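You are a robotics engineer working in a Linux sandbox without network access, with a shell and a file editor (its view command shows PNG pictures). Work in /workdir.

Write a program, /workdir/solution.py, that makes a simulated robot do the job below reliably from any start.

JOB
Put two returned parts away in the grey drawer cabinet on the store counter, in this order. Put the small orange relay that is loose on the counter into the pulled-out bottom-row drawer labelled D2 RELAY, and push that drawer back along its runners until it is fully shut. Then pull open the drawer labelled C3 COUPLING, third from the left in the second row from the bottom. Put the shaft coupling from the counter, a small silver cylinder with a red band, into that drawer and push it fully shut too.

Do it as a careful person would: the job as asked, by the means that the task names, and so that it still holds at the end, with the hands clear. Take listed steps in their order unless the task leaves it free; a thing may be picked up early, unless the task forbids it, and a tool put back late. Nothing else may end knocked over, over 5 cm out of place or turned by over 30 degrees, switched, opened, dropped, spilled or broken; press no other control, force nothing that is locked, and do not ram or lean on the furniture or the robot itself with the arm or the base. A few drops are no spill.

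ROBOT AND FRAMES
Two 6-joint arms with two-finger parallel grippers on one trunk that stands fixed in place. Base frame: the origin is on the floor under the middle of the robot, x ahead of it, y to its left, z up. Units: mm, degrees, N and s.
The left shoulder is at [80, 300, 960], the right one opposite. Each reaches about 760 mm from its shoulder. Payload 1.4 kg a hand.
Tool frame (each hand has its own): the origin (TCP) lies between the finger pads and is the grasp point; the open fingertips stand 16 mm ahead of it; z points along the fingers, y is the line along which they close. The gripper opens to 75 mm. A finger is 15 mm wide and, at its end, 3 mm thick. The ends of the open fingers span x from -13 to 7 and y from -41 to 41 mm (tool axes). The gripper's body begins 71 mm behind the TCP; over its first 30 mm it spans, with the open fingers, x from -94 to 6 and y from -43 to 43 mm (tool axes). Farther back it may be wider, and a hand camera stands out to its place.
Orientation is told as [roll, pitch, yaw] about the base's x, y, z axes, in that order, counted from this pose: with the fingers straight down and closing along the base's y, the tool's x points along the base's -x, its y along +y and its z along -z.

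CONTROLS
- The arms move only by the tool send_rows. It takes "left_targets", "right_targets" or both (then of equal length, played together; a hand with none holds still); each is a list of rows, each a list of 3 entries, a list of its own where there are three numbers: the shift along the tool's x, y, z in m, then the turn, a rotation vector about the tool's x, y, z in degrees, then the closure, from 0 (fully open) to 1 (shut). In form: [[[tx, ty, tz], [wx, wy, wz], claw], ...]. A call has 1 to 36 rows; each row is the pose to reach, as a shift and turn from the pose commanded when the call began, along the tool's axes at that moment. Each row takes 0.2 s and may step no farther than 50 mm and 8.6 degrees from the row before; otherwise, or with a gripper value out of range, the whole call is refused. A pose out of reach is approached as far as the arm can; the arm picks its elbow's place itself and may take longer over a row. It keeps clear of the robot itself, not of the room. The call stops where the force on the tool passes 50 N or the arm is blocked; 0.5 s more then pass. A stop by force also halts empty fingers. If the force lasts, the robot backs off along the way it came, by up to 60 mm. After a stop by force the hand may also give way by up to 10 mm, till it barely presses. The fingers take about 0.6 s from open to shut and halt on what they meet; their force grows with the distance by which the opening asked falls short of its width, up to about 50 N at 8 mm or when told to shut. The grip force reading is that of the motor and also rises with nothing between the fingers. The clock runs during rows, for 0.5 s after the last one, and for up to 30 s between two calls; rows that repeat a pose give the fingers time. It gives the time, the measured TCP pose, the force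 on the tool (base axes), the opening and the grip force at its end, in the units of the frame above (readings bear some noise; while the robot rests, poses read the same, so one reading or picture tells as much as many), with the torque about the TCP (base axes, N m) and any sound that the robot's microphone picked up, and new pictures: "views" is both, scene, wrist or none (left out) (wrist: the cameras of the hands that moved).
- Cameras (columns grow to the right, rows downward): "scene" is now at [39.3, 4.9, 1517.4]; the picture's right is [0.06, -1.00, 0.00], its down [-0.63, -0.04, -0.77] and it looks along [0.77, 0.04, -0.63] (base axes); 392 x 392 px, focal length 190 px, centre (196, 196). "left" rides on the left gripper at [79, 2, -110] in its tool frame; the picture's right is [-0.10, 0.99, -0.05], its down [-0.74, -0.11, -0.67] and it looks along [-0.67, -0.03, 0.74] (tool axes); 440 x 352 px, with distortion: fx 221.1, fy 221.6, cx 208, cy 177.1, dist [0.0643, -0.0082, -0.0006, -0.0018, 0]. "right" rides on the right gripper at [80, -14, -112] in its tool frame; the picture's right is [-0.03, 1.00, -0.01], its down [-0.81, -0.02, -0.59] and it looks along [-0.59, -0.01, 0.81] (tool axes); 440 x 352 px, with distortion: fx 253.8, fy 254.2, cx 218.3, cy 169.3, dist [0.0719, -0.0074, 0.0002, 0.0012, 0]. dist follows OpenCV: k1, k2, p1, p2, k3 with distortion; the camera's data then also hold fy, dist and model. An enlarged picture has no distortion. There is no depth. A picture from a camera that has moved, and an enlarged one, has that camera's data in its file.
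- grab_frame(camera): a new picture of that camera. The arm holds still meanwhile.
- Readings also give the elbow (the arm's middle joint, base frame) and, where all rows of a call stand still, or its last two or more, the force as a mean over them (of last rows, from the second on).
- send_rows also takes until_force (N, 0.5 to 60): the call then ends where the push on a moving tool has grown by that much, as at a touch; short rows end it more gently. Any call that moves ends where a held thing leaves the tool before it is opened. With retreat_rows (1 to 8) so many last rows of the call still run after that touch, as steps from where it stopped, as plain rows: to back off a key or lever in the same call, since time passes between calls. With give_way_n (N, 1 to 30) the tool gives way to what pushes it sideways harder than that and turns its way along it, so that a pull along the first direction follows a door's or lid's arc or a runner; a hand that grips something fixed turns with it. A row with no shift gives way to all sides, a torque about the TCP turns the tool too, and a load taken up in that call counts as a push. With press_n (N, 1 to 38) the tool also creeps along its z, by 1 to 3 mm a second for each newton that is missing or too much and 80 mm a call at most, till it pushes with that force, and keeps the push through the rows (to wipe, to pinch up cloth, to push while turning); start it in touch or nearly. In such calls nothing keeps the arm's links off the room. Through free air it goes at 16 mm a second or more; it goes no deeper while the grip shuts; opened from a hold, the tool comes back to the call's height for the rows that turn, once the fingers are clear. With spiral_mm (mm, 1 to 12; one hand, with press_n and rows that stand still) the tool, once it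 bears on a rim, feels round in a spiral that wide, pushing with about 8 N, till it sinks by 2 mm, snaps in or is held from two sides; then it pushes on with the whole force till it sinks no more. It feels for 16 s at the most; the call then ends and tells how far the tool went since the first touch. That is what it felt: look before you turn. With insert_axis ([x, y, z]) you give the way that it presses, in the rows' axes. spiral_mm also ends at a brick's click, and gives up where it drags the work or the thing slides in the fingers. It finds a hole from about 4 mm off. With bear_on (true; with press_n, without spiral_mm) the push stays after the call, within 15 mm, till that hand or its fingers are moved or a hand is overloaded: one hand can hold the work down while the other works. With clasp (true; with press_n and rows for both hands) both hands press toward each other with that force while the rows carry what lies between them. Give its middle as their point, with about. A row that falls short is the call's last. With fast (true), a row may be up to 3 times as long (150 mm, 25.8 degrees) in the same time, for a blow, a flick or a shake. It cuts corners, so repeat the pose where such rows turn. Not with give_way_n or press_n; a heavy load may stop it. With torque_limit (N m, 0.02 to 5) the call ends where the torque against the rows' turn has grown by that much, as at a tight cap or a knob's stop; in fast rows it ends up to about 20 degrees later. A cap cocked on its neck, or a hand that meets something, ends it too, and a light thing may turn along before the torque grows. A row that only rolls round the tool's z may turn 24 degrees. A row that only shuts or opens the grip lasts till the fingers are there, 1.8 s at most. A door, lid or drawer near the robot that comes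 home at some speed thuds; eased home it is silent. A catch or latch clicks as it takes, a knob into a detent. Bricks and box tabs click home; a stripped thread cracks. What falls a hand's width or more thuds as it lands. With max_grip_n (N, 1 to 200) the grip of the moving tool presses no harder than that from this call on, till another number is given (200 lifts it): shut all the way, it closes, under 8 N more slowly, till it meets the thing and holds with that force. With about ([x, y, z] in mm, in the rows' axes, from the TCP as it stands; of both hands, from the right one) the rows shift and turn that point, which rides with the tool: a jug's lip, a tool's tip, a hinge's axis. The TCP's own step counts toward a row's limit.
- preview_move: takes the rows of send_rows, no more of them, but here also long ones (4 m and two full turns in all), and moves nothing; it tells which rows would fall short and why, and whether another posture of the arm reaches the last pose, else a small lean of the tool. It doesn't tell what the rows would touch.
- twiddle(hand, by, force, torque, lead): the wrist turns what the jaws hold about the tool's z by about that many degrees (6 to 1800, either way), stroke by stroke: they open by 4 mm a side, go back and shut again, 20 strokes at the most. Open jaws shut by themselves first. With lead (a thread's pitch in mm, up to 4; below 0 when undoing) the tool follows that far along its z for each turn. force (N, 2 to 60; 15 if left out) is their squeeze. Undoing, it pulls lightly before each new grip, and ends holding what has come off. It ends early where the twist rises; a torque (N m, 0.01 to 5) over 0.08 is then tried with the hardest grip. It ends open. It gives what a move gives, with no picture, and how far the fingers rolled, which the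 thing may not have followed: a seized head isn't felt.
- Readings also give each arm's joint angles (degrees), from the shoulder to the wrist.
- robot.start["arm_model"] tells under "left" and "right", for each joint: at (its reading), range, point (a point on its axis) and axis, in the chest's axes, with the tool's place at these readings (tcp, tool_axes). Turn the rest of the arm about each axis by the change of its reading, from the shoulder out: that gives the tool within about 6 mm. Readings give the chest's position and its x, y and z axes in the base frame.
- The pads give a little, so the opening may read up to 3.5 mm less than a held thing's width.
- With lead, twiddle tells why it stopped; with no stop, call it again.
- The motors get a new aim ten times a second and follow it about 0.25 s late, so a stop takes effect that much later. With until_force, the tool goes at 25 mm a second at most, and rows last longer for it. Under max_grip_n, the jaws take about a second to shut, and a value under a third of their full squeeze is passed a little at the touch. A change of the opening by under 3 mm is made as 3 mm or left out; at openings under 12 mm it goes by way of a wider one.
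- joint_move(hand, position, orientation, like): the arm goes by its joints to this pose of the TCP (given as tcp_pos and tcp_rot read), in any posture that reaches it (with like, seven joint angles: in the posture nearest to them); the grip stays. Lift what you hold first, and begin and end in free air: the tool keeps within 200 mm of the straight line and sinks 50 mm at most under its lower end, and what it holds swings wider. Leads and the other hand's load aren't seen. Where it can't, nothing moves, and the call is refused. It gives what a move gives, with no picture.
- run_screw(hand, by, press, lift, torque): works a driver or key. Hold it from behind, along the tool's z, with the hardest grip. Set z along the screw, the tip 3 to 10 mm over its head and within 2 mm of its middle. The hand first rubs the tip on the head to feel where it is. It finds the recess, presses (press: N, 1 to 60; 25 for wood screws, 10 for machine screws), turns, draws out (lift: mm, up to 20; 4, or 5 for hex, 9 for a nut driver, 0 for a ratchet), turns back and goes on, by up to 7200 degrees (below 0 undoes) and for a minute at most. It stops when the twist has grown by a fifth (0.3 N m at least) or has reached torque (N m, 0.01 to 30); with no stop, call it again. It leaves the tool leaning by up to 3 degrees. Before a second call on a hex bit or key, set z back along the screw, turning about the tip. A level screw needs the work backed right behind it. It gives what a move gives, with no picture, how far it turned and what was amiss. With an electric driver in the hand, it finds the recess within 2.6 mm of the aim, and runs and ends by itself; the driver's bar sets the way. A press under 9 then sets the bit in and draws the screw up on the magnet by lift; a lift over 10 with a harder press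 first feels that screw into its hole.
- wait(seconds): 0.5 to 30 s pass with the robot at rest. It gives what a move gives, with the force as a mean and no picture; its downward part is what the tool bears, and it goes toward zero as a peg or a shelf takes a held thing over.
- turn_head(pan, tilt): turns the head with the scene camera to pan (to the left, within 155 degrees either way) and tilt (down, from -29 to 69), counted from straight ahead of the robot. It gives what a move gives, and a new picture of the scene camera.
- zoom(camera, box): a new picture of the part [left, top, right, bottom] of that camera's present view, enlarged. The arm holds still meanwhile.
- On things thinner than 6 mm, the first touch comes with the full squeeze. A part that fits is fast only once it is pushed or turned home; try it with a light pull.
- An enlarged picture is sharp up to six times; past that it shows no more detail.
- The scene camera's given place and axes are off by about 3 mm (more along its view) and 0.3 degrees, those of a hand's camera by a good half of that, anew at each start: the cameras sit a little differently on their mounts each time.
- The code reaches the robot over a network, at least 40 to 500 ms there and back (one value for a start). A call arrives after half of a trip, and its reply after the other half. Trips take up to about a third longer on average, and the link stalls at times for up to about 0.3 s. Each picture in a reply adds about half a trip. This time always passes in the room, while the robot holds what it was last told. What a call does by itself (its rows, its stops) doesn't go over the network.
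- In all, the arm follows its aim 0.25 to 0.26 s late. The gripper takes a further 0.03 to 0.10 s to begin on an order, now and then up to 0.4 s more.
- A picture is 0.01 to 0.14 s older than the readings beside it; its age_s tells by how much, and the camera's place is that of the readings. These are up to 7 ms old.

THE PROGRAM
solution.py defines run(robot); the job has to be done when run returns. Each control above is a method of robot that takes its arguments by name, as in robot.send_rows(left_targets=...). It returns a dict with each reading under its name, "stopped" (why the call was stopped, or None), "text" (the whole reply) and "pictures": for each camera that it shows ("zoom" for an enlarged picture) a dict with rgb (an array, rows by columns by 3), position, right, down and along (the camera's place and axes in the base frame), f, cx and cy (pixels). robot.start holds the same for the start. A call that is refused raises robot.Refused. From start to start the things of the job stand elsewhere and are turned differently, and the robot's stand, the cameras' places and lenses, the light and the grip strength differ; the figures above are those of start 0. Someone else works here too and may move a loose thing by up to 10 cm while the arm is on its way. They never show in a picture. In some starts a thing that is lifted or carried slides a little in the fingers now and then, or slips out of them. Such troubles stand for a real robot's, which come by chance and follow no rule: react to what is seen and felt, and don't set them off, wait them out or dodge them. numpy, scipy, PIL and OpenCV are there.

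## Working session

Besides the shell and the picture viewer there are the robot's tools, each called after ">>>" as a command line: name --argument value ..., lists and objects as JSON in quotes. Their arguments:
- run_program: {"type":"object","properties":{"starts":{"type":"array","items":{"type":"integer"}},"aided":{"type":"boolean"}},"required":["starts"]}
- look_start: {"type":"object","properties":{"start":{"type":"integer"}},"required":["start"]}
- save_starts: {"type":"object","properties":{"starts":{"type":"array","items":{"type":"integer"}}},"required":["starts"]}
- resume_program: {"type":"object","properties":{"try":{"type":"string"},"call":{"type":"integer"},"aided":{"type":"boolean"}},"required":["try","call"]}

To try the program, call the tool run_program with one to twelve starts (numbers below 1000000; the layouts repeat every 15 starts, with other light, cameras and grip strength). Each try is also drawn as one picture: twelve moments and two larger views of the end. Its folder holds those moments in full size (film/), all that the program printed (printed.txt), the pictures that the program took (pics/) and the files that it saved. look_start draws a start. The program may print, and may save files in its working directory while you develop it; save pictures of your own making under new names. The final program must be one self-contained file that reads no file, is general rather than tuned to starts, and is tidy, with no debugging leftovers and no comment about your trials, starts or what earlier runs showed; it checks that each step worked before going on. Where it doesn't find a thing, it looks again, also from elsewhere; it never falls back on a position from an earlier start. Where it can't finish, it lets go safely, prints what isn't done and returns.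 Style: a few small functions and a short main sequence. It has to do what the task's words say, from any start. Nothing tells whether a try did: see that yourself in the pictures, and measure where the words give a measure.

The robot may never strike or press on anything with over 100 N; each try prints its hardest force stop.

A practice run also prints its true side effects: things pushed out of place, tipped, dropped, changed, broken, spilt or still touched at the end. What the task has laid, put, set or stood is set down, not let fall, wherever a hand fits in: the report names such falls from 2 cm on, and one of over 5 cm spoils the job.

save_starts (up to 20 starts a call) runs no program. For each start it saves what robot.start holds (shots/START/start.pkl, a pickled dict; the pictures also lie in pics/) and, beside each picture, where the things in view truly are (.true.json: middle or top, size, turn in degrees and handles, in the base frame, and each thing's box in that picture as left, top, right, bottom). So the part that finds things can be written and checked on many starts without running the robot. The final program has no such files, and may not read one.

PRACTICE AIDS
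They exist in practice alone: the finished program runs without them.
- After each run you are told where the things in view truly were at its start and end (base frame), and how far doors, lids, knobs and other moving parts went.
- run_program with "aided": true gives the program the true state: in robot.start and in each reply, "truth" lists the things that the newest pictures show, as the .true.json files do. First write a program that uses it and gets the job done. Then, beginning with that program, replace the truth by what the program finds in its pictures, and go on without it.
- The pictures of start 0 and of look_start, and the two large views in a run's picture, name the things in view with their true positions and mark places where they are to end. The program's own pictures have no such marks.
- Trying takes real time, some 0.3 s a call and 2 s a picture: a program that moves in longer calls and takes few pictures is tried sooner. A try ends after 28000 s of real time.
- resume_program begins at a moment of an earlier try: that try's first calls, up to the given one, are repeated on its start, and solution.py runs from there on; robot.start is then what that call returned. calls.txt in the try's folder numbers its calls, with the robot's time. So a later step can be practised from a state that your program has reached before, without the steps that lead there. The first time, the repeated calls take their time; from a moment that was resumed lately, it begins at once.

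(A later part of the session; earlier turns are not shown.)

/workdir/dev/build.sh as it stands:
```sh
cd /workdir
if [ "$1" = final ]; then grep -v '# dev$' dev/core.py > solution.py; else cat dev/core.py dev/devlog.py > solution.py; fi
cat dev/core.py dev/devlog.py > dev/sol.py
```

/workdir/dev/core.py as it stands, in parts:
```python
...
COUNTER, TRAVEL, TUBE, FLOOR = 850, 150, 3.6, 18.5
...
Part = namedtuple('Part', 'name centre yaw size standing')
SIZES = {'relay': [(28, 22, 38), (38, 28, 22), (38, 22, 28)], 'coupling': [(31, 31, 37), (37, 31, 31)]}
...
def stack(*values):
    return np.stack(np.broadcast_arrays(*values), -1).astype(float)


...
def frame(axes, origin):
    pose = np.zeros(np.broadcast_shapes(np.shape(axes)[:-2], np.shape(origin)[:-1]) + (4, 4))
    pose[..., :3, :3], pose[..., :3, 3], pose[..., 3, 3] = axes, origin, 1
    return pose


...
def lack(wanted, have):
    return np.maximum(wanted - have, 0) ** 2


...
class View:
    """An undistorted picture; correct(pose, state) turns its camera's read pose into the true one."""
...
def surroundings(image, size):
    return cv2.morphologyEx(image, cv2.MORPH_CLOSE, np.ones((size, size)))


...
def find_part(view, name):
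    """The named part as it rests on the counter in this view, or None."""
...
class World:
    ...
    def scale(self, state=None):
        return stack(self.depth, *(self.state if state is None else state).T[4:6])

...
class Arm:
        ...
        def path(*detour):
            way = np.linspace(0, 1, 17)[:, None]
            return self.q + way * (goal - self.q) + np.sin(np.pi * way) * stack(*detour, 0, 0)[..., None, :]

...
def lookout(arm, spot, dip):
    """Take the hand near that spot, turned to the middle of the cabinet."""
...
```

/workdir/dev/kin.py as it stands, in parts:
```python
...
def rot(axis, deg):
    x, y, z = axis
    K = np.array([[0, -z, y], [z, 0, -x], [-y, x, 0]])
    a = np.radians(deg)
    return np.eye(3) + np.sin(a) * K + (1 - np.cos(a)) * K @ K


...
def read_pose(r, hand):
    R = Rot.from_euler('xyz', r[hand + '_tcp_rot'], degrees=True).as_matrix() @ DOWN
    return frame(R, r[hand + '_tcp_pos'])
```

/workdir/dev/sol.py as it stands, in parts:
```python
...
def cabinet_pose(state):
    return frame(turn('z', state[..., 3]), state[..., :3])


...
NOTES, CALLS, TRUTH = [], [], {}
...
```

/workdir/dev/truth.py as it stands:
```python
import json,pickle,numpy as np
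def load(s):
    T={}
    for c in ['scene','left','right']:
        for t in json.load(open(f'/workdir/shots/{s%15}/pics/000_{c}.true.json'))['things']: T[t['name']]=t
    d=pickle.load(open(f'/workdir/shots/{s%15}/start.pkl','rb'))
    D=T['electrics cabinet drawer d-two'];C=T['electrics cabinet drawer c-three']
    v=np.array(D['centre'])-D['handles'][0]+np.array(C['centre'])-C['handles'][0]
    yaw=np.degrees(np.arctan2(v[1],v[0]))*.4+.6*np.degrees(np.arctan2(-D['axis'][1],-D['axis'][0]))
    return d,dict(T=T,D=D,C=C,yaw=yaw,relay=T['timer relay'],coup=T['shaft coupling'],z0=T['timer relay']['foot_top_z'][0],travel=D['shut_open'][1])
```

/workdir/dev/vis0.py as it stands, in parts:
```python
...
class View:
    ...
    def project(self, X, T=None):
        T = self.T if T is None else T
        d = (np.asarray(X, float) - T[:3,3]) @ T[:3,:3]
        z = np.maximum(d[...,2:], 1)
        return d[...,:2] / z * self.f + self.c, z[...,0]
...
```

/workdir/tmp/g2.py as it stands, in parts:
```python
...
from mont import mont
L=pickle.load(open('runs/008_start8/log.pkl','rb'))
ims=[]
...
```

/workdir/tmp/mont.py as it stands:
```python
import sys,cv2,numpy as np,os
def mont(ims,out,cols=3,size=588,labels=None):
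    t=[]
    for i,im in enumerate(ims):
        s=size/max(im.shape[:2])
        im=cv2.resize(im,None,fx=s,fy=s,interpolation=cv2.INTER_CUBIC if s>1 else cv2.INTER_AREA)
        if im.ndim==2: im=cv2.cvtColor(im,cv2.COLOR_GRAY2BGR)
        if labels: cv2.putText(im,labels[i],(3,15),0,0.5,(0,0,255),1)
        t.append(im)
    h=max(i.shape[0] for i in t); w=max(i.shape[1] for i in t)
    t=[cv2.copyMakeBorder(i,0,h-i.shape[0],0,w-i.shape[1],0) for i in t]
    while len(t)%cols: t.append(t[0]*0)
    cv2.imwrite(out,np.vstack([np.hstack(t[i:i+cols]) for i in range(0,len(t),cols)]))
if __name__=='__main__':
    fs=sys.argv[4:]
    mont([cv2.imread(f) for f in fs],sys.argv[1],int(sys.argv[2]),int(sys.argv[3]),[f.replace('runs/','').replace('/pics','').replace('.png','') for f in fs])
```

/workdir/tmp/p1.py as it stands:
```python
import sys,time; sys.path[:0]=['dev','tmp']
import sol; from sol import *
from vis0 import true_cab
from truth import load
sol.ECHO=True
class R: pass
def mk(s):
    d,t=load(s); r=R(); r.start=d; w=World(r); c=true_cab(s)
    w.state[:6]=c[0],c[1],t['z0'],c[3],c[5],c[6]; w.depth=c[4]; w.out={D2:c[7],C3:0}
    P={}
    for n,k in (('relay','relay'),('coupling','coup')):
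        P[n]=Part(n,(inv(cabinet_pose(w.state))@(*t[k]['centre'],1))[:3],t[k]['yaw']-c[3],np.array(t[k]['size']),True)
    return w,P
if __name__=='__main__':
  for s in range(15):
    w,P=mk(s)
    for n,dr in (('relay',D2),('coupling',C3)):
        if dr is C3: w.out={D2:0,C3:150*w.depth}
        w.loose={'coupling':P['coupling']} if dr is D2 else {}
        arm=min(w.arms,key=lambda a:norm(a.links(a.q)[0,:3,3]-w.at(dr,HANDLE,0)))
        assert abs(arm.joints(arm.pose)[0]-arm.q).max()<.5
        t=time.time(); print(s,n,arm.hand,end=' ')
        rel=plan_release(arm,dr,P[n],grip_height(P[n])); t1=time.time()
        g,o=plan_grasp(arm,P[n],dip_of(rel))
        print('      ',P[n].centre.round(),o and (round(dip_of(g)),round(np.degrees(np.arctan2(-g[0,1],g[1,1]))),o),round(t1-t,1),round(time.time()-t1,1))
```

```bash
cd /workdir && cat > tmp/show.py <<'E'
"""show.py run_dir call_numbers... : pictures of those calls (1-based), with handle overlay where refined"""
import sys,pickle,cv2,numpy as np,glob; sys.path[:0]=['dev','tmp']
from mont import mont
def load(r): return pickle.load(open(sorted(glob.glob(f'runs/{r}'))[-1]+'/log.pkl','rb'))
def pic(L,n):
    for i,txt,k,_ in L['notes']:
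        if i==n and 'rgb' in k:
            z=2 if len(k['rgb'])<500 else 1
            im=cv2.resize(k['rgb'][:,:,::-1].copy(),None,fx=z,fy=z,interpolation=cv2.INTER_CUBIC)
            for p in np.clip(((k['px']+.5)*z-.5)*16,-1e6,1e6).astype(int): cv2.circle(im,tuple(map(int,p)),24,(0,255,0),-1,cv2.LINE_AA,4)
            return im
    return list(L['calls'][n-1][2]['pictures'].values())[0]['rgb'][:,:,::-1].copy()
if __name__=='__main__':
    ims=[];lab=[]
    for a in sys.argv[1:]:
        if 'start' in a: L=load(a); r=a
        else: ims.append(pic(L,int(a))); lab.append(r+' '+a)
    mont(ims,'tmp/a.png',min(3,len(ims)),560,lab)
E
python3 tmp/show.py 009_start9 21 24 26 36 31 32
```

```text
(no output)
```

View /workdir/tmp/a.png

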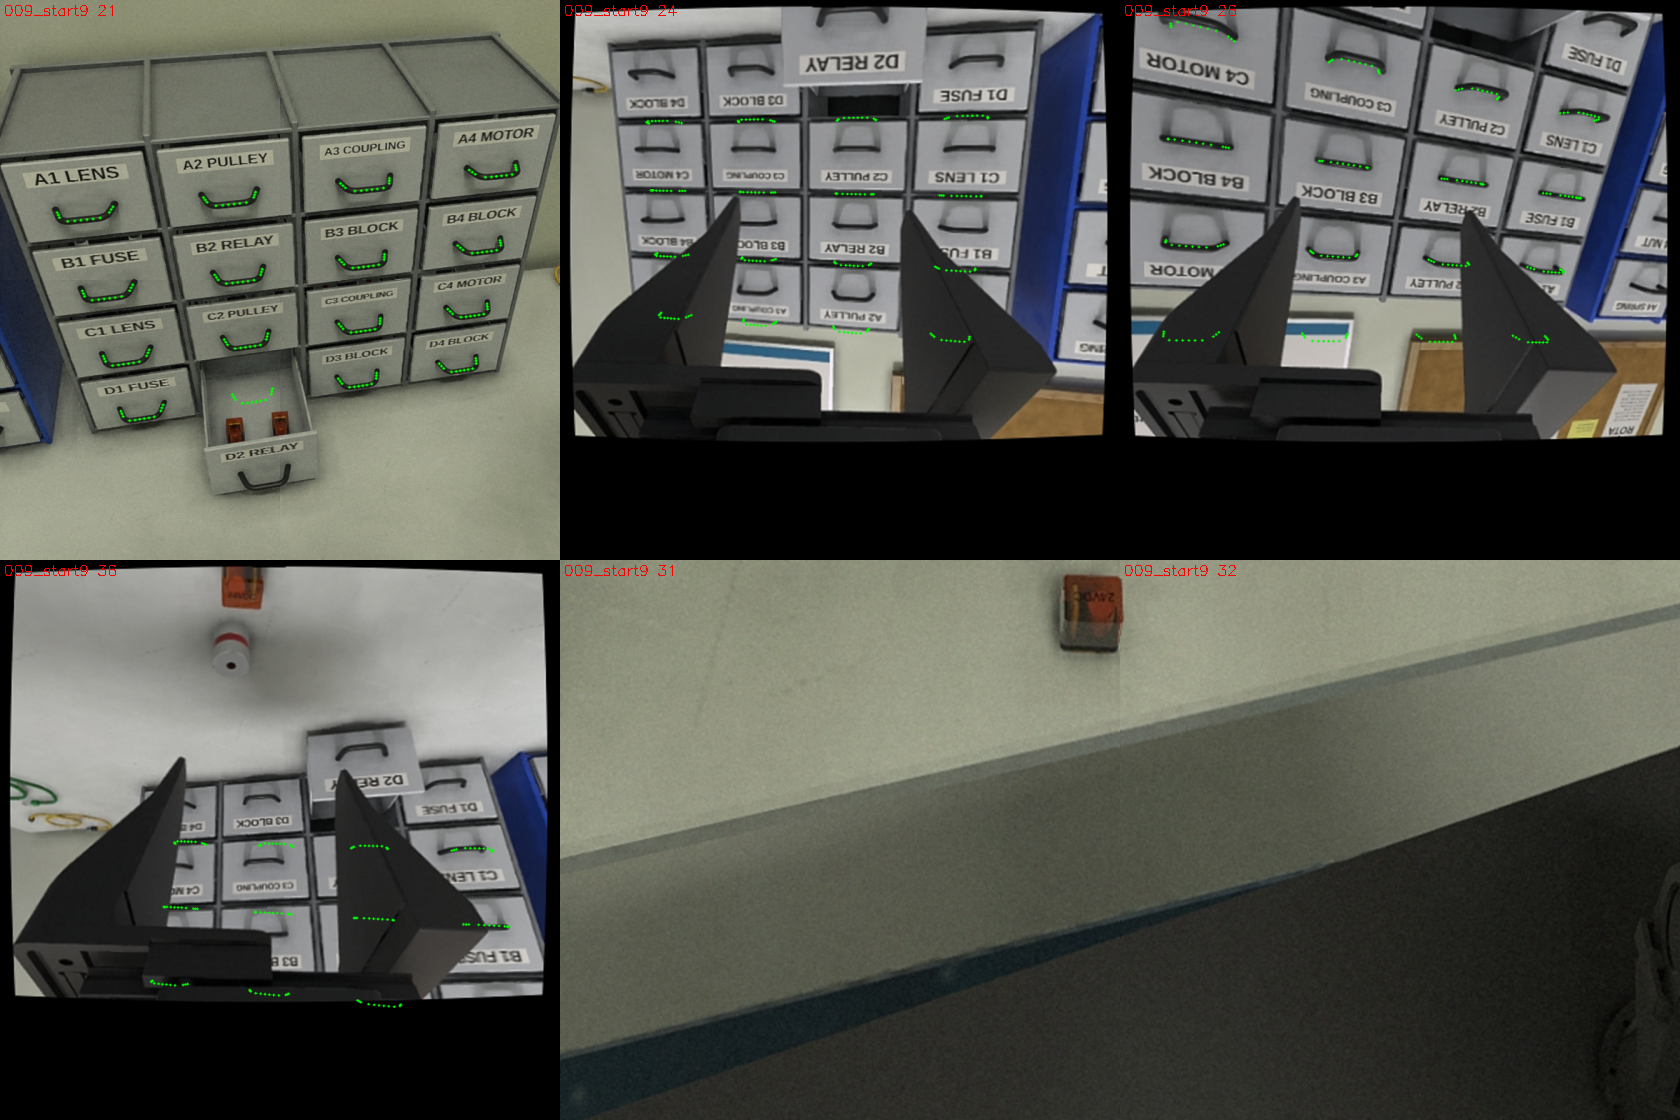

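```bash
cd /workdir && cat > tmp/ed.py <<'E'
def edit(*pairs, f='/workdir/dev/core.py'):
    s=open(f).read()
    for a,b in zip(pairs[::2],pairs[1::2]):
        assert s.count(a)==1,(s.count(a),a)
        s=s.replace(a,b)
    open(f,'w').write(s)
    import os; os.system('sh /workdir/dev/build.sh')
E
PYTHONPATH=tmp python3 - <<'E'
from ed import edit
edit('''        """How clearly a dark tube of that radius passes through each pixel."""
        spots = np.array([pixels + k * radius for k in (-1.7, 1.7, -0.5, 0, 0.5)])
        grey = map_coordinates(self.grey, [spots[..., 1], spots[..., 0]], order=1, cval=8)
        return np.log(grey[:2].min(0) / grey[2:].max(0)).clip(0)
''','''        """How clearly a short dark tube of that radius, and no long gap, passes through each pixel."""
        def line(at):
            spots = np.array([at + k * radius for k in (-1.7, 1.7, -0.5, 0, 0.5)])
            grey = map_coordinates(self.grey, [spots[..., 1], spots[..., 0]], order=1, cval=8)
            return np.log(grey[:2].min(0) / grey[2:].max(0)).clip(0)

        beyond = 12 * radius[..., ::-1] * (1, -1)
        return (line(pixels) - 1.5 * np.minimum(line(pixels - beyond), line(pixels + beyond))).clip(0)
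''',
'''states)).clip(0, 0.6).sum(1)
''','''states)).clip(0, 1).sum(1) - (wrist ** 2).sum(1) / 20
''',
'(620, 0, COUNTER + 50)','(680, 0, COUNTER)','75, 100) + lack(30','75, 70) + lack(30',
'((-290, 0, 230), (-220, 130 * arm.side, 200), (-330, 60 * arm.side, 290), (-250, 0, 260))','((-270, 90, 250), (-190, 130, 190), (-320, 40, 280), (-220, 0, 250))',
'lookout(arm, np.add(spot, (0, handle[1], 0)), 30)','lookout(arm, np.multiply(spot, (1, arm.side, 1)) + (0, handle[1], 0), 45)')
E
cat > tmp/p2.py <<'E'
import sys,time,pickle; sys.path[:0]=['dev','tmp']
from p1 import *
sol.ECHO=False
np.set_printoptions(precision=1,suppress=True,linewidth=170)
fp=sol.fit_part
def spy(view,name,px):
    r=list(fp(view,name,px)); ALL.append(round(min(x[0] for x in r),1)); LY.append(round(min(x[0] for x in r if not x[1].standing),1)); return r
sol.fit_part=spy
for s in range(12):
    w,P=mk(s); L=pickle.load(open(f'runs/006_start{s}/log.pkl','rb'))['log']
    for n,e,o in (('relay',L[7],L[8]),('coupling',L[8],L[7])):
        ALL=[];LY=[]; p=find_part(View(w,e['pic'],lambda r,x:r),n); a=ALL;ly=LY
        ALL=[];LY=[]; find_part(View(w,o['pic'],lambda r,x:r),n)
        print(s,n,np.array(a),'lying',np.array(ly),'other',np.array(ALL),*(p and (p.centre-P[n].centre,p.size-P[n].size,n=='relay' and round((p.yaw-P[n].yaw+90)%180-90),p.standing) or []))
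E
python3 tmp/p2.py
```

```text
0 relay [81.9  0.6] lying [85.6 11.2] other [78.7  6.2] [-2.4 -0.4 -1.2] [-2.1 -1.2 -2.3] 0 True
0 coupling [11.1 32.5] lying [20.3 32.5] other [20.3 38.3] [-4.8  0.1 -0.6] [-0.  -4.6 -1.2] False True
1 relay [ 5.9 80.7] lying [11.7 85.6] other [ 5.2 81.3] [ 4.8 -1.2 -2.1] [-2.1 -1.5 -2.2] 0 True
1 coupling [27.3 16.9] lying [27.3 24.1] other [26.7 14.9]
2 relay [ 6.2 81.6] lying [14.8 88.1] other [ 7.  81.8] [ 4.7 -5.  -1.5] [-1.2 -1.7 -2. ] -1 True
2 coupling [26.7 17.1] lying [26.7 24. ] other [25.8 17.5]
3 relay [84.1  7.5] lying [89.1 15.7] other [84.  8.] [ 0.1 -0.4 -1.5] [-2.1 -0.9 -2.1] -1 True
3 coupling [22.4 24.9] lying [26.6 24.9] other [22.9 25.8]
4 relay [80.5  2.8] lying [84.6  9.7] other [80.3  2.3] [-1.3  5.9 -1. ] [-1.7 -2.3 -3.1] 2 True
4 coupling [15.5 31.9] lying [22.2 31.9] other [16.1 31.7]
5 relay [ 0.8 77.9] lying [13.2 77.9] other [ 0.6 77.9] [ 1.4 -0.4 -1. ] [-1.9 -2.4 -2.9] -1 True
5 coupling [42.5 10. ] lying [47.4 19.7] other [42.6  9.9] [-2.   0.1 -1.6] [-3.  -5.8 -3.1] False True
6 relay [121.4] lying [125.8] other [79.9]
6 coupling [9.1] lying [18.5] other [39.2] [-9.5  2.4 -0.6] [-1.  -4.8 -1.2] False True
7 relay [ 2.1 81.7] lying [ 8.9 87.9] other [ 1.7 82.4] [ 0.6  0.7 -0.9] [-2.3 -2.1 -2.9] 1 True
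7 coupling [29.3 21.7] lying [29.3 28.1] other [29.8 19.8]
8 relay [ 5.4 84.3] lying [14.6 91.9] other [ 4.9 84.9] [ 5.1 -0.5 -1.1] [-2.1 -1.6 -2.2] 0 True
8 coupling [22.4 23.2] lying [22.4 30.5] other [22.  22.9]
9 relay [85.4  5.9] lying [93.6 14.6] other [87.1  5.9] [-4.   1.8 -0.9] [-0.8 -2.  -1.7] 0 True
9 coupling [29.1 15.8] lying [36.  16.8] other [26.4 16.1]
10 relay [189.9  85.3   7.9] lying [189.9  90.   16.8] other [85.9  8.3] [ 3.4  4.3 -1.5] [-2.3 -1.1 -2. ] -1 True
10 coupling [25.7 14.7] lying [29.9 14.7] other [25.8 15.4]
11 relay [70.8  1. ] lying [70.9  3.5] other [81.   0.9] [-10.2  -0.8  -1.6] [-2.8 -1.4 -3.1] 0 True
11 coupling [12.8 31.1] lying [20.6 31.1] other [13.2 31.2] [-16.7   1.    0.4] [-3.  -6.5  0.9] False True
```

```bash
cd /workdir && PYTHONPATH=tmp python3 - <<'E'
from ed import edit
edit('''    mask = coloured = np.uint8(0.72 * red - 0.03 > np.maximum(green, blue))
    if name == 'relay':
        solid = surroundings(coloured | (blue < 0.5 * surroundings(blue, 91)), 3)
        mask = coloured | cv2.morphologyEx(solid, cv2.MORPH_OPEN, cv2.getStructuringElement(cv2.MORPH_ELLIPSE, (7, 7)))
''','''    redness = (red - np.maximum(green, blue)) / (red + 0.1)
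    mask = np.uint8(redness > 0.11)
    if name == 'relay':
        solid = surroundings(mask | (blue < 0.52 * surroundings(blue, 91)), 3)
        mask |= cv2.morphologyEx(solid, cv2.MORPH_OPEN, cv2.getStructuringElement(cv2.MORPH_ELLIPSE, (5, 5)))
''','labels[coloured > 0]','labels[redness > 0.28]',
'(pixels @ normals).max(0), view','(pixels @ normals).max(0) + 0.5, view',
"np.r_[np.arcsinh(((shown @ normals).max(0) - extent) / gain.mean()), 15 * (p[3:] - 1)]","np.r_[((shown @ normals).max(0) - extent) / gain.mean(), 15 * (p[3:] - 1), (p[2] - yaw) / 200]",
'misfit < 14','misfit < 25')
E
sed -i 's/    w,P=mk(s); L=\(.*\)/    w,P=mk(s); L=\1\n    import vis0; V=vis0.scene_fit(s,L)[1][0]/; s/lambda r,x:r/lambda r,x:V.T/' tmp/p2.py; python3 tmp/p2.py
```

```text
0 relay [134.5   0.7] lying [134.5  14. ] other [119.9  11.5] [ 0.   0.3 -0.7] [-1.6 -0.7 -1.4] 0 True
0 coupling [  4.9 240.9] lying [ 35.3 240.9] other [ 34.4 259.1] [-1.2  0.  -0.6] [ 0.  -1.7 -1.1] False True
1 relay [  3.3 126.4] lying [  9.8 126.4] other [  3.4 124.5] [ 5.3 -0.9 -1.5] [-1.4 -0.5 -1.1] 2 True
1 coupling [112.6   8.4] lying [112.6  34.9] other [109.2   7.9] [ 2.6 -0.   0.4] [ 0.  -2.9  0.9] False True
2 relay [  4.9 129.8] lying [ 14.  129.8] other [  4.9 126.7] [ 2.2 -3.4 -1.1] [-0.8 -1.2 -1.1] -1 True
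2 coupling [203.1   9.1] lying [203.1  37.3] other [198.2  18.2] [-1.6 -2.4  0.4] [ 1.  -2.6  2.9] False True
3 relay [132.3   5. ] lying [132.3  14.5] other [134.7   5.2] [-0.4  0.1 -1.1] [-1.2 -0.2 -1.3] -1 True
3 coupling [ 14.3 160.7] lying [ 37.2 160.7] other [ 10.5 153.5] [-4.2  1.8  2.4] [ 2.  -2.9  3.8] False True
4 relay [122.2   1.7] lying [122.2   7.7] other [118.5   1.3] [ 1.9  3.6 -0.4] [-0.8 -1.5 -1.8] 2 True
4 coupling [  5.  266.9] lying [ 35.6 310.7] other [  6.7 279.8] [ 0.7  3.6 -1.5] [-1.  -2.  -3.1] False True
5 relay [  1.3 119.3] lying [ 15.1 119.3] other [  1.  115.9] [ 3.6  0.8 -0.7] [-1.2 -1.7 -2.4] -1 True
5 coupling [284.7   4.3] lying [284.7  41.5] other [279.5   4.9] [ 1.7  1.3 -1.5] [-3.  -2.1 -3. ] False True
6 relay [711.8] lying [711.8] other [118.3]
6 coupling [4.3] lying [35.9] other [123.7] [-7.2  1.8 -0.6] [-1.  -1.8 -1.1] False True
7 relay [125.    1.9] lying [125.    8.1] other [121.4   1.4] [-0.   0.8 -0.4] [-1.3 -1.6 -1.8] 1 True
7 coupling [  9.3 212.6] lying [ 33.8 274.7] other [ 10.  224.8] [-3.5  2.   0.4] [-1.  -3.8 -0.1] False True
8 relay [  3.6 129.3] lying [ 13.3 129.3] other [  3.4 127.9] [ 3.5 -0.1 -0.9] [-1.1 -0.8 -1.8] 1 True
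8 coupling [200.   10.8] lying [200.   37.3] other [197.7  11.1] [ 0.3  0.5 -0.6] [ 3.  -2.7 -0.2] False True
9 relay [129.4   4. ] lying [129.4  13.3] other [129.9   6.3] [-4.6 -0.6 -0.5] [-0.2 -1.4 -1. ] 1 True
9 coupling [ 15.  183.3] lying [ 44.9 194.5] other [ 17.8 184.9] [-7.5  0.4  1.4] [ 0.  -4.1  2.9] False True
10 relay [1217.8  130.4    5.4] lying [1217.8  130.4   16.1] other [133.5   6.5] [-4.   4.7 -0.9] [-1.5 -0.5 -0.9] 0 True
10 coupling [ 14.  153.5] lying [ 37.9 153.5] other [ 13.6 172. ] [-9.   5.8  2.4] [ 2.  -2.9  4.8] False True
11 relay [105.5   0.9] lying [105.5   3.1] other [123.3   0.9] [-3.4 -1.7 -1.1] [-2.2 -0.7 -2.1] 1 True
11 coupling [  8.2 138.5] lying [ 39.4 138.5] other [  7.8 144.1] [-6.3 -0.8  0.5] [-3.  -3.3  0.9] False True
```

```bash
cd /workdir && PYTHONPATH=tmp python3 - <<'E'
from ed import edit
edit('''    for size, yaw in product(SIZES[name], (20, 70, 110, 160)):
        def part(p):
            return Part(name, stack(*p[:2], size[2] * p[5] / 2), p[2], size * p[3:], size == SIZES[name][0])
''','''    for nominal, yaw in product(SIZES[name], (20, 70, 110, 160)):
        def part(p):
            size = nominal * p[3:] * view.world.scale().mean()
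            return Part(name, stack(*p[:2], size[2] / 2), p[2], size, nominal == SIZES[name][0])
''','.max(0) + 0.5, view','.max(0) + 1, view')
E
cat > tmp/p3.py <<'E'
import sys,time,pickle; sys.path[:0]=['dev','tmp']
from p1 import *
import inspect
sol.ECHO=False
np.set_printoptions(precision=1,suppress=True,linewidth=170)
D=[]
for s in range(12):
    w,P=mk(s); L=pickle.load(open(f'runs/006_start{s}/log.pkl','rb'))['log']; D.append((View(w,L[8]['pic'],lambda r,x:r),P))
print(np.array([np.r_[P['relay'].size,P['coupling'].size]/v.world.scale().mean() for v,P in D]).T)
src=inspect.getsource(sol.outline)
for a in (62,70,78):
  for h in (4,5,6):
    exec(src.replace('-78, 78',f'-{a}, {a}').replace('4.5',str(h)),sol.__dict__)
    R=[]
    for v,P in D:
        p=find_part(v,'coupling'); m=float(sol.NOTES[-1][1].split()[1])
        if p: R.append(np.r_[m,p.centre-P['coupling'].centre,p.size-P['coupling'].size])
    print(a,h,len(R),np.mean(R,0),np.std(R,0))
E
python3 tmp/p3.py
```

```text
[[28.3 28.4 27.8 27.5 27.9 28.  27.7 28.4 28.2 28.3 26.6 29.5]
 [21.7 22.1 22.4 21.2 22.2 22.4 22.1 22.5 21.9 22.9 20.5 22.6]
 [37.7 37.9 37.4 37.  37.6 38.3 37.8 38.2 37.6 39.2 35.8 39.4]
 [29.2 32.6 32.  30.7 30.8 31.8 29.5 31.4 29.3 33.8 29.7 33.4]
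 [29.2 32.6 32.  30.7 30.8 31.8 29.5 31.4 29.3 33.8 29.7 33.4]
 [35.8 37.9 36.3 34.9 38.5 37.4 35.  36.3 38.7 37.  32.7 35.4]]
62 4 12 [ 2.4  0.4  0.2  0.4 -0.1  2.7  0.8] [1.1 4.9 2.6 1.  1.5 0.8 1.6]
62 5 12 [ 2.   0.2  0.3  0.3 -0.1  1.9  0.7] [0.9 4.9 2.5 1.  1.5 0.8 1.6]
62 6 12 [ 3.8 -0.   0.3  0.3 -0.1  1.   0.7] [1.8 4.9 2.5 1.  1.5 0.7 1.6]
70 4 12 [ 1.3 -1.5  0.7  0.3 -0.1  0.3  0.7] [0.9 4.9 2.6 1.  1.5 0.8 1.6]
70 5 12 [ 3.5 -1.6  0.8  0.3 -0.1 -0.5  0.6] [1.8 4.9 2.6 1.  1.5 0.7 1.6]
70 6 12 [ 7.8 -1.8  0.8  0.2 -0.1 -1.3  0.6] [2.8 4.9 2.6 1.  1.5 0.7 1.6]
78 4 12 [ 4.6 -3.   1.1  0.3 -0.1 -1.5  0.6] [2.2 5.  2.6 1.  1.5 0.8 1.6]
78 5 12 [ 9.2 -3.1  1.2  0.2 -0.1 -2.3  0.6] [2.9 5.  2.6 1.  1.5 0.7 1.6]
78 6 12 [15.9 -3.3  1.2  0.2 -0.1 -3.1  0.5] [3.6 5.  2.6 1.  1.5 0.7 1.6]
```

```bash
cd /workdir && PYTHONPATH=tmp python3 - <<'E'
from ed import edit
edit('-78, 78','-69, 69','arc + 4.5 * axis, arc - 4.5 * axis','arc + 4.2 * axis, arc - 4.2 * axis',"[(31, 31, 37), (37, 31, 31)]","[(31, 31, 36), (36, 31, 31)]")
E
```

```text
(no output)
```

>>> run_program --starts '[0]' --aided true

```text
start 0: the program ran to its end; ended at 307 s after 156 calls; force stops 0; side effects: timer relay was let fall 4 cm into its place; shaft coupling was let fall 3 cm into its place; picture: runs/010_start0/film.png
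truly, at the start (base frame, mm): timer relay middle [427.0, -32.0, 918.0], turned -46.0 degrees; electrics cabinet drawer d-two middle [656.0, -9.0, 943.0], slid to 156.1 (shut 0.0, open 156.0); electrics cabinet drawer c-three middle [816.0, -170.0, 1057.0], slid to 0.0 (shut 0.0, open 156.0); shaft coupling middle [515.0, -160.0, 917.0], turned 7.0 degrees; issue card middle [421.0, 296.0, 898.0], turned -85.0 degrees; pre-inked stamp middle [463.0, 509.0, 935.0], turned -89.0 degrees
truly, at the end (base frame, mm): timer relay middle [787.0, -51.0, 937.0], turned -89.0 degrees; electrics cabinet drawer d-two middle [812.0, -5.0, 943.0], slid to -0.0 (shut 0.0, open 156.0); electrics cabinet drawer c-three middle [816.0, -170.0, 1057.0], slid to -0.0 (shut 0.0, open 156.0); pre-inked stamp middle [463.0, 509.0, 935.0], turned -89.0 degrees; issue card middle [421.0, 296.0, 898.0], turned -85.0 degrees
truly, parts that move: electrics cabinet drawer d-two slides from 0 (shut) to 156 (open) mm: 156.1 at the start, -0 to 156.1 on the way, -0 at the end; electrics cabinet drawer c-three slides from 0 (shut) to 156 (open) mm: 0 at the start, 0 to 156.1 on the way, -0 at the end; electrics cabinet drawer b-three slides from 0 (shut) to 156 (open) mm: 0 at the start, 0 to 0 on the way, 0 at the end; electrics cabinet drawer b-two slides from 0 (shut) to 156 (open) mm: 0 at the start, 0 to 0 on the way, 0 at the end; electrics cabinet drawer c-two slides from 0 (shut) to 156 (open) mm: 0 at the start, 0 to 0 on the way, 0 at the end; electrics cabinet drawer a-three slides from 0 (shut) to 156 (open) mm: 0 at the start, 0 to 0 on the way, 0 at the end; electrics cabinet drawer a-two slides from 0 (shut) to 156 (open) mm: 0 at the start, 0 to 0 on the way, 0 at the end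; electrics cabinet drawer d-three slides from 0 (shut) to 156 (open) mm: 0 at the start, 0 to 0 on the way, 0 at the end
```

```bash
cd /workdir && grep -v travel $(ls -d runs/* | tail -1)/notes.txt | cut -c1-150 | head -90
```

```text
1 move [296.1 299.4 1070.0] [-2.3 -0.830 -0.2] 0 [-2.3 -0.830 -0.2]
2 move [226.6 -463.4 1070.0] [-1.7 0.0 0.2] 0 [-1.7 0.0 0.2]
14 grid 47 14.65
19 refine 174 175 0.14 1.13 [2.8 -8.2 -7.1] [699.2 -5.9 908.1 1.6 1.084 1.025]
22 out D2 153.70 0.64
24 refine 106 114 0.23 1.70 [-8.1 1.090 6.0] [701.4 -6.7 903.8 1.6 1.087 1.030]
26 refine 81 92 0.19 1.58 [-3.7 -0.947 3.2] [704.8 -6.2 900.0 1.6 1.094 1.038]
29 out D2 154.97 0.63
33 part 1.57 relay [-280.5 -16.7 19.6] 133.40 [28.9 22.7 39.2] True
33 part 0.23 coupling [-196.0 -147.1 19.1] 20.00 [32.8 32.4 38.1] True
33 release [69.0 -39.5 4.2 34.5 47.4] [1612.1 2430.5] 31.95 [93.2 70.6 63.7 94.1 149.2 50.3 4.0 85.8 11.1 70.8 51.8 32.7]
36 move [-315.5 -49.7 97.1] [-0.3 -0.0 1.5] 0 [-0.3 -0.0 1.5]
37 refine 13 23 1.23 3.83 [-4.6 -1.4 -3.9] [706.3 -4.6 899.3 1.7 1.091 1.035]
37 part 4.45 relay [-290.6 -20.9 18.9] 131.06 [28.2 22.4 37.8] True
37 grasp [-10.1 -4.2 -0.717] [-285.2 -14.9 32.0] 36.75 [33.7 10.3 28.3 -1.8 8.5 -6.1]
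38 move [-294.0 -23.2 61.0] [-1.246 -0.5 -1.9] 0 [-1.246 -0.5 -1.9]
39 move [-285.2 -14.9 32.0] [-1.4 0.6 0.5] 0 [-1.4 0.6 0.5]
40 gripped 28.80
41 move [-295.2 -23.7 59.1] [-0.4 -0.2 -2.7] 0 [-0.4 -0.2 -2.7]
42 move [-320.8 -50.8 95.0] [-0.5 0.772 -0.996] 0 [-0.5 0.772 -0.996]
42 release [67.6 -38.7 2.0 33.8 49.7] [1718.8 4354.7] 34.16 [95.3 72.9 66.9 96.3 153.3 50.5 4.4 83.5 12.0 71.5 51.9 33.6]
44 refine 50 55 0.41 2.05 [-2.3 0.6 -0.6] [708.3 -2.5 896.9 1.7 1.094 1.038]
51 move [-84.3 -42.2 223.3] [-23.1 -10.5 -16.6] 5 [-23.0 -12.3 -19.5]
53 move [-84.3 -42.2 158.3] [-1.278 0.3 -5.6] 1 [0.0 -0.1 -2.0]
56 move [-84.3 -42.2 143.3] [-1.060 0.4 -13.5] 2 [1.122 0.4 1.7]
59 move [-84.3 -42.2 103.3] [-0.931 0.6 -6.5] 2 [-0.3 -0.1 -1.282]
59 letgo 28.80
61 move [-83.1 -41.8 145.0] [0.6 0.6 3.0] 0 [0.6 0.6 3.0]
62 move [-84.2 -42.4 156.4] [1.3 1.9 1.8] 0 [1.3 1.9 1.8]
63 move [-107.3 -54.5 203.8] [1.3 0.4 2.6] 0 [1.3 0.4 2.6]
65 out D2 154.87 0.64
65 slide D2 -6 [0.888 -0.0 -0.5] [33.8 27.6 5.4 -2.4 -29.1 106.6] 22.81 [25.2 69.1 -67.3 26.8 -21.6 101.8] -1.21
68 refine 29 33 0.46 1.59 [3.8 2.7 2.8] [706.4 -3.1 897.8 1.7 1.092 1.036]
69 move [-184.8 0.0 96.6] [-1.5 -0.1 -1.5] 0 [-1.5 -0.1 -1.5]
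70 refine 31 34 0.39 1.67 [-2.7 1.017 0.0] [707.0 -3.1 896.2 1.7 1.093 1.037]
71 move [-164.8 0.0 96.6] [-1.296 0.2 0.3] 0 [-1.296 0.2 0.3]
72 move [21.1 0.0 96.6] [-12.1 5.9 2.1] 0 [-12.1 5.9 2.1]
74 move [-51.1 5.9 98.7] [-0.7 -0.1 -7.7] 0 [-0.7 -0.1 -7.7]
76 out D2 0.27 0.71
78 refine 117 130 0.21 5.28 [2.5 -1.299 1.148] [706.2 -4.9 894.7 1.7 1.091 1.035]
80 refine 100 111 0.31 2.91 [1.139 2.3 -0.4] [706.2 -4.6 894.9 1.7 1.092 1.035]
85 part 125.53 relay [-193.7 -147.3 6.9] 162.05 [5.7 27.0 13.9] False
85 part 0.38 coupling [-195.5 -146.7 19.0] 20.00 [32.8 32.3 38.0] True
85 release [66.9 -34.3 0.2 25.6 54.7] [2261.7 34482.0] 42.09 [93.8 163.4 74.6 71.9 104.9 43.8 4.1 76.3 19.7 78.8 52.0 40.1]
86 out C3 -0.09 0.73
86 slide C3 160.84 [1.000 -0.0 -0.0] [9.2 39.7 -3.5 -36.6 -8.5 89.9] 56.24 [12.9 9.6 41.6 -51.6 -12.2 89.9] 56.24
89 refine 39 41 0.21 3.66 [5.2 -4.5 -3.9] [706.0 -4.3 897.6 1.8 1.088 1.032]
90 move [-44.9 -163.7 171.8] [-1.164 -0.970 -0.6] 0 [-1.164 -0.970 -0.6]
91 refine 32 32 0.14 0.36 [0.0 -0.2 -0.3] [706.0 -4.2 897.6 1.8 1.088 1.032]
92 move [-24.9 -163.7 171.8] [-1.5 -0.4 1.149] 0 [-1.5 -0.4 1.149]
93 move [0.1 -163.7 171.8] [-1.8 0.2 0.3] 0 [-1.8 0.2 0.3]
94 handle 8.00
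95 move [-160.8 -163.7 171.8] [2.4 2.3 1.8] 0 [2.4 2.3 1.8]
97 move [-217.9 -161.6 173.5] [0.4 0.922 -3.2] 0 [0.4 0.922 -3.2]
99 out C3 154.66 0.70
103 part 125.80 relay [-193.1 -146.8 6.9] 161.99 [5.7 27.0 13.8] False
103 part 0.25 coupling [-194.9 -146.3 19.0] 20.00 [32.7 32.3 38.0] True
103 release [68.6 -6.6 -0.2 24.6 54.9] [2243.1 34888.9] 43.33 [94.5 163.7 75.4 73.3 106.7 40.1 4.1 52.6 41.8 79.1 40.2 40.1]
106 move [-241.0 -159.2 96.1] [-1.062 0.4 0.3] 0 [-1.062 0.4 0.3]
107 refine 76 89 0.24 2.04 [-0.1 -0.947 3.8] [706.6 -4.1 897.2 1.8 1.089 1.033]
107 part 0.52 coupling [-196.1 -146.2 19.0] 110.00 [32.7 32.1 37.9] True
107 grasp [-1.144 0.0 -0.0] [-195.3 -145.9 34.5] 37.08 [17.1 13.6 24.6 -1.9 -0.3 -0.1]
109 move [-206.8 -149.1 63.6] [-2.0 0.0 -2.5] 1 [0.806 0.813 0.3]
115 move [-195.3 -145.9 34.5] [-1.115 -0.6 2.1] 5 [0.7 0.1 -0.4]
116 gripped 29.60
117 move [-206.0 -148.3 63.9] [-0.982 -0.4 -3.4] 0 [-0.982 -0.4 -3.4]
118 move [-242.1 -159.9 100.8] [0.744 0.3 -2.1] 0 [0.744 0.3 -2.1]
118 release [75.6 -0.908 -1.8 23.4 53.3] [2140.5 34515.9] 41.59 [86.5 159.0 67.3 66.6 103.0 31.1 3.9 45.6 45.8 77.4 37.6 37.6]
120 refine 46 46 0.17 3.35 [-1.030 3.4 -1.4] [706.0 -3.9 897.9 1.7 1.089 1.033]
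127 move [-75.6 -164.3 340.6] [-26.3 -6.3 -35.4] 5 [-29.9 -6.7 -27.3]
132 move [-75.6 -164.3 275.6] [-1.4 -1.3 -3.5] 4 [0.1 -0.854 -2.2]
135 move [-75.6 -164.3 260.6] [0.927 0.4 -6.8] 2 [-0.1 0.1 1.8]
138 move [-75.6 -164.3 220.6] [1.216 0.1 -1.8] 2 [-0.3 0.807 0.2]
138 letgo 29.60
140 move [-75.7 -164.3 262.4] [0.767 0.2 0.766] 0 [0.767 0.2 0.766]
141 move [-75.5 -165.2 273.3] [0.3 0.3 1.286] 0 [0.3 0.3 1.286]
142 move [-105.4 -171.0 313.2] [0.910 1.5 -1.9] 0 [0.910 1.5 -1.9]
144 out C3 154.58 0.72
144 slide C3 -6 [0.884 0.0 -0.5] [12.2 7.6 6.9 12.8 -10.1 95.1] 45.75 [8.9 54.2 -64.7 37.6 -7.2 93.6] -1.15
147 refine 26 26 0.28 1.39 [-0.3 -1.148 0.1] [705.6 -3.9 898.2 1.7 1.088 1.032]
149 move [-184.4 -163.4 210.0] [-1.8 1.223 -4.1] 1 [0.5 0.3 0.3]
150 refine 21 22 0.33 0.66 [-0.5 0.2 -0.2] [705.5 -4.1 898.3 1.7 1.088 1.032]
151 move [-164.4 -163.4 210.0] [-0.964 0.3 -1.8] 0 [-0.964 0.3 -1.8]
152 move [21.1 -163.4 210.0] [-8.6 1.3 -2.8] 0 [-8.6 1.3 -2.8]
154 move [-47.7 -162.1 208.3] [0.7 0.4 -5.6] 0 [0.7 0.4 -5.6]
156 out C3 -0.25 0.73
156 cpu 47.52
```

```bash
cd /workdir && cat > tmp/tr.py <<'E'
import sys; sys.path[:0]=['dev','tmp']
from show import *
from sol import *
np.set_printoptions(precision=1,suppress=True,linewidth=170)
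L=load(sys.argv[1]); st=[k['state'] for _,_,k,_ in L['notes'] if 'state' in k][-1]
Ti=inv(cabinet_pose(st)); last=None
for i,(n,k,r) in enumerate(L['calls'],1):
    if r.get('truth'):
        o=[f"{t['name'][:7]}{(Ti@(*t['centre'],1))[:3].round()}t{t['tilt']}y{t['yaw']:.0f}" for t in r['truth'] if 'relay' in t['name'] or 'coupling' in t['name']]
        if o!=last and int(sys.argv[2])<=i<=int(sys.argv[3]): print(i,*o)
        last=o
E
python3 tmp/tr.py 010_start0 55 66;python3 tmp/tr.py 010_start0 135 146; python3 tmp/show.py 010_start0 24 37 65 99 107 144; python3 -c "
import sys; sys.path[:0]=['tmp']
from show import *
L=load('010_start0'); print(L['calls'][138][2]['text'][:700]); print(L['calls'][143][2].keys())"
```

```text
55 timer r[-80. -49. 123.]t3y-88 shaft c[-195. -150.   19.]t0y7 plug-in[-48.  30.  39.]t0y-2
56 timer r[-79. -49. 131.]t4y-88 shaft c[-195. -150.   19.]t0y7 plug-in[-48.  30.  39.]t0y-2
57 timer r[-80. -49.  83.]t3y-88 shaft c[-195. -150.   19.]t0y7 plug-in[-48.  30.  39.]t0y-2
59 timer r[-80. -49.  89.]t3y-88 shaft c[-195. -150.   19.]t0y7 plug-in[-48.  30.  39.]t0y-2
60 timer r[-76. -49.  39.]t0y-89 shaft c[-195. -150.   19.]t0y7 plug-in[-48.  30.  39.]t0y-2
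64 timer r[-76. -49.  39.]t0y-89 shaft c[-195. -150.   19.]t0y7
135 timer r[ 80. -49.  39.]t0y-89 shaft c[ -73. -173.  247.]t14y-12
136 timer r[ 80. -49.  39.]t0y-89 shaft c[ -71. -173.  204.]t14y-12
138 timer r[ 80. -49.  39.]t0y-89 shaft c[ -73. -173.  205.]t14y-12
139 timer r[ 80. -49.  39.]t0y-89 shaft c[ -65. -173.  153.]t0y-12
144 timer r[ 80. -49.  39.]t0y-89 shaft c[ -65. -173.  153.]t0y-12 shaft c[ -50. -203.  153.]t0y6
146 timer r[ 80. -49.  39.]t0y-89 shaft c[ -65. -173.  153.]t0y-12 shaft c[ -50. -134.  153.]t0y7 shaft c[ -50. -203.  153.]t0y6
t: 260.6
left_tcp_pos: [287.5, 433.0, 1123.6]
left_tcp_rot: [0.4, -50.2, 29.9]
left_wrist_force: [1.4, 1.0, 3.0]
left_mean force: [1.11, 1.13, 2.87]
left_moment: [-0.01, -0.02, 0.04]
left_grip_width: 75.2
left_gripper_force: 0.0
left_joint angles: [-30.2, -30.3, 0.0, 104.8, 55.2, 90.1, -0.2]
left_elbow: [-38.1, 242.9, 1188.1]
right_tcp_pos: [637.0, -178.6, 1121.5]
right_tcp_rot: [0.2, -67.6, -1.1]
right_wrist_force: [-2.2, -0.5, -1.9]
right_mean force: [-2.91, -1.05, -2.33]
right_moment: [0.0, -0.04, 0.01]
right_grip_width: 39.6
right_gripper_force: 0.0
right_joint angles: [15.7, 28.2, 0.0, 61.3, 23.7, 105.3, 6.5]
right_elbow: [199.1, -261.0, 1192.9]
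right joints allow a turn about the tool'
dict_keys(['stopped', 'text', '6.03 times; it has an f, cx and cy of its own', 'truth', 'pictures'])
```

View /workdir/tmp/a.png

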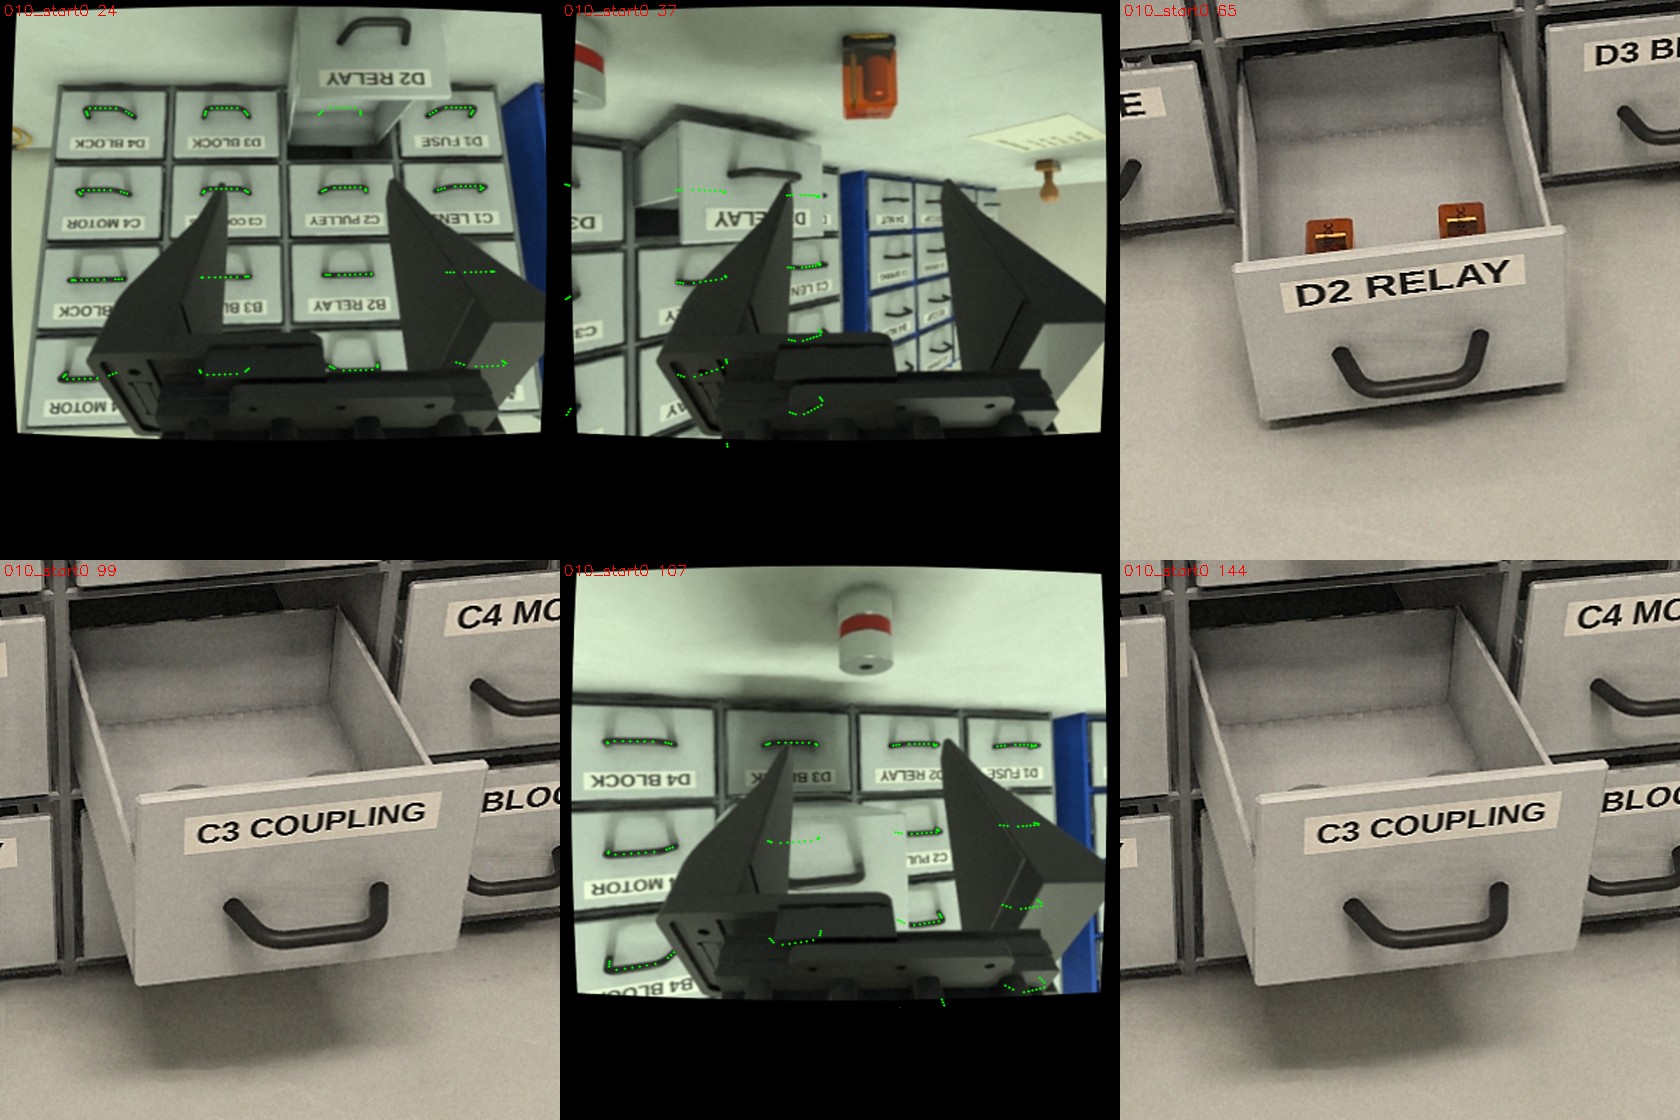

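```bash
cd /workdir && cat > tmp/g3.py <<'E'
import sys; sys.path[:0]=['dev','tmp']
from vis0 import *
from mont import mont
L=pickle.load(open('runs/008_start8/log.pkl','rb'))
ims=[]
for e,pl in ((L[0],0),(L[2],1)):
    v=View(e['wide']); rgb=(255*(v.rgb/255.)**0.6).astype(np.uint8)
    a,z=np.meshgrid(np.arange(-150,120,1/3),np.arange(30,-240,-1/3),indexing='ij')
    P=np.stack([a,0*a,z],-1) if pl==0 else np.stack([0*a+10,a,z],-1)
    T=e['T']@(frame(rot((0,1,0),4.5),[-3.5,0,1.5]) if pl==0 else np.eye(4))
    if pl==0: T=e['T']@frame(rot((0,1,0),-4.5),[-3,0,1.5])
    uv=v.project(P@T[:3,:3].T+T[:3,3])[0].astype(np.float32)
    im=cv2.remap(rgb[:,:,::-1].copy(),uv[...,0],uv[...,1],cv2.INTER_CUBIC)
    for g in range(-140,120,20): cv2.line(im,(0,(g+150)*3),(810,(g+150)*3),(0,160,0) if g else (0,0,255),1); cv2.putText(im,str(g),(0,(g+150)*3-2),0,.4,(255,0,0))
    for g in range(20,-240,-20): cv2.line(im,((30-g)*3,0),((30-g)*3,810),(0,160,0) if g else (0,0,255),1); cv2.putText(im,str(g),((30-g)*3,10),0,.4,(255,0,0))
    ims.append(im)
mont(ims,'tmp/a.png',2,810)
import glob
for h in ('left','right'):
    C=[]
    for f in glob.glob('shots/*/start.pkl'):
        d=pickle.load(open(f,'rb')); C.append((np.linalg.inv(read_pose(d,h))@np.r_[d['pictures'][h]['position'],1])[:3])
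    print(h,np.mean(C,0).round(1),np.min(C,0).round(),np.max(C,0).round())
d=pickle.load(open('shots/8/start.pkl','rb'));print((np.linalg.inv(read_pose(d,h))@np.r_[d['pictures'][h]['position'],1])[:3])
E
python3 tmp/g3.py
```

```text
left [  81.6    8.5 -109.6] [  76.    3. -113.] [  88.   14. -106.]
right [  82.    -8.7 -109.5] [  77.  -15. -112.] [  89.   -3. -106.]
[  86.58009057   -4.26960251 -110.97255702]
```

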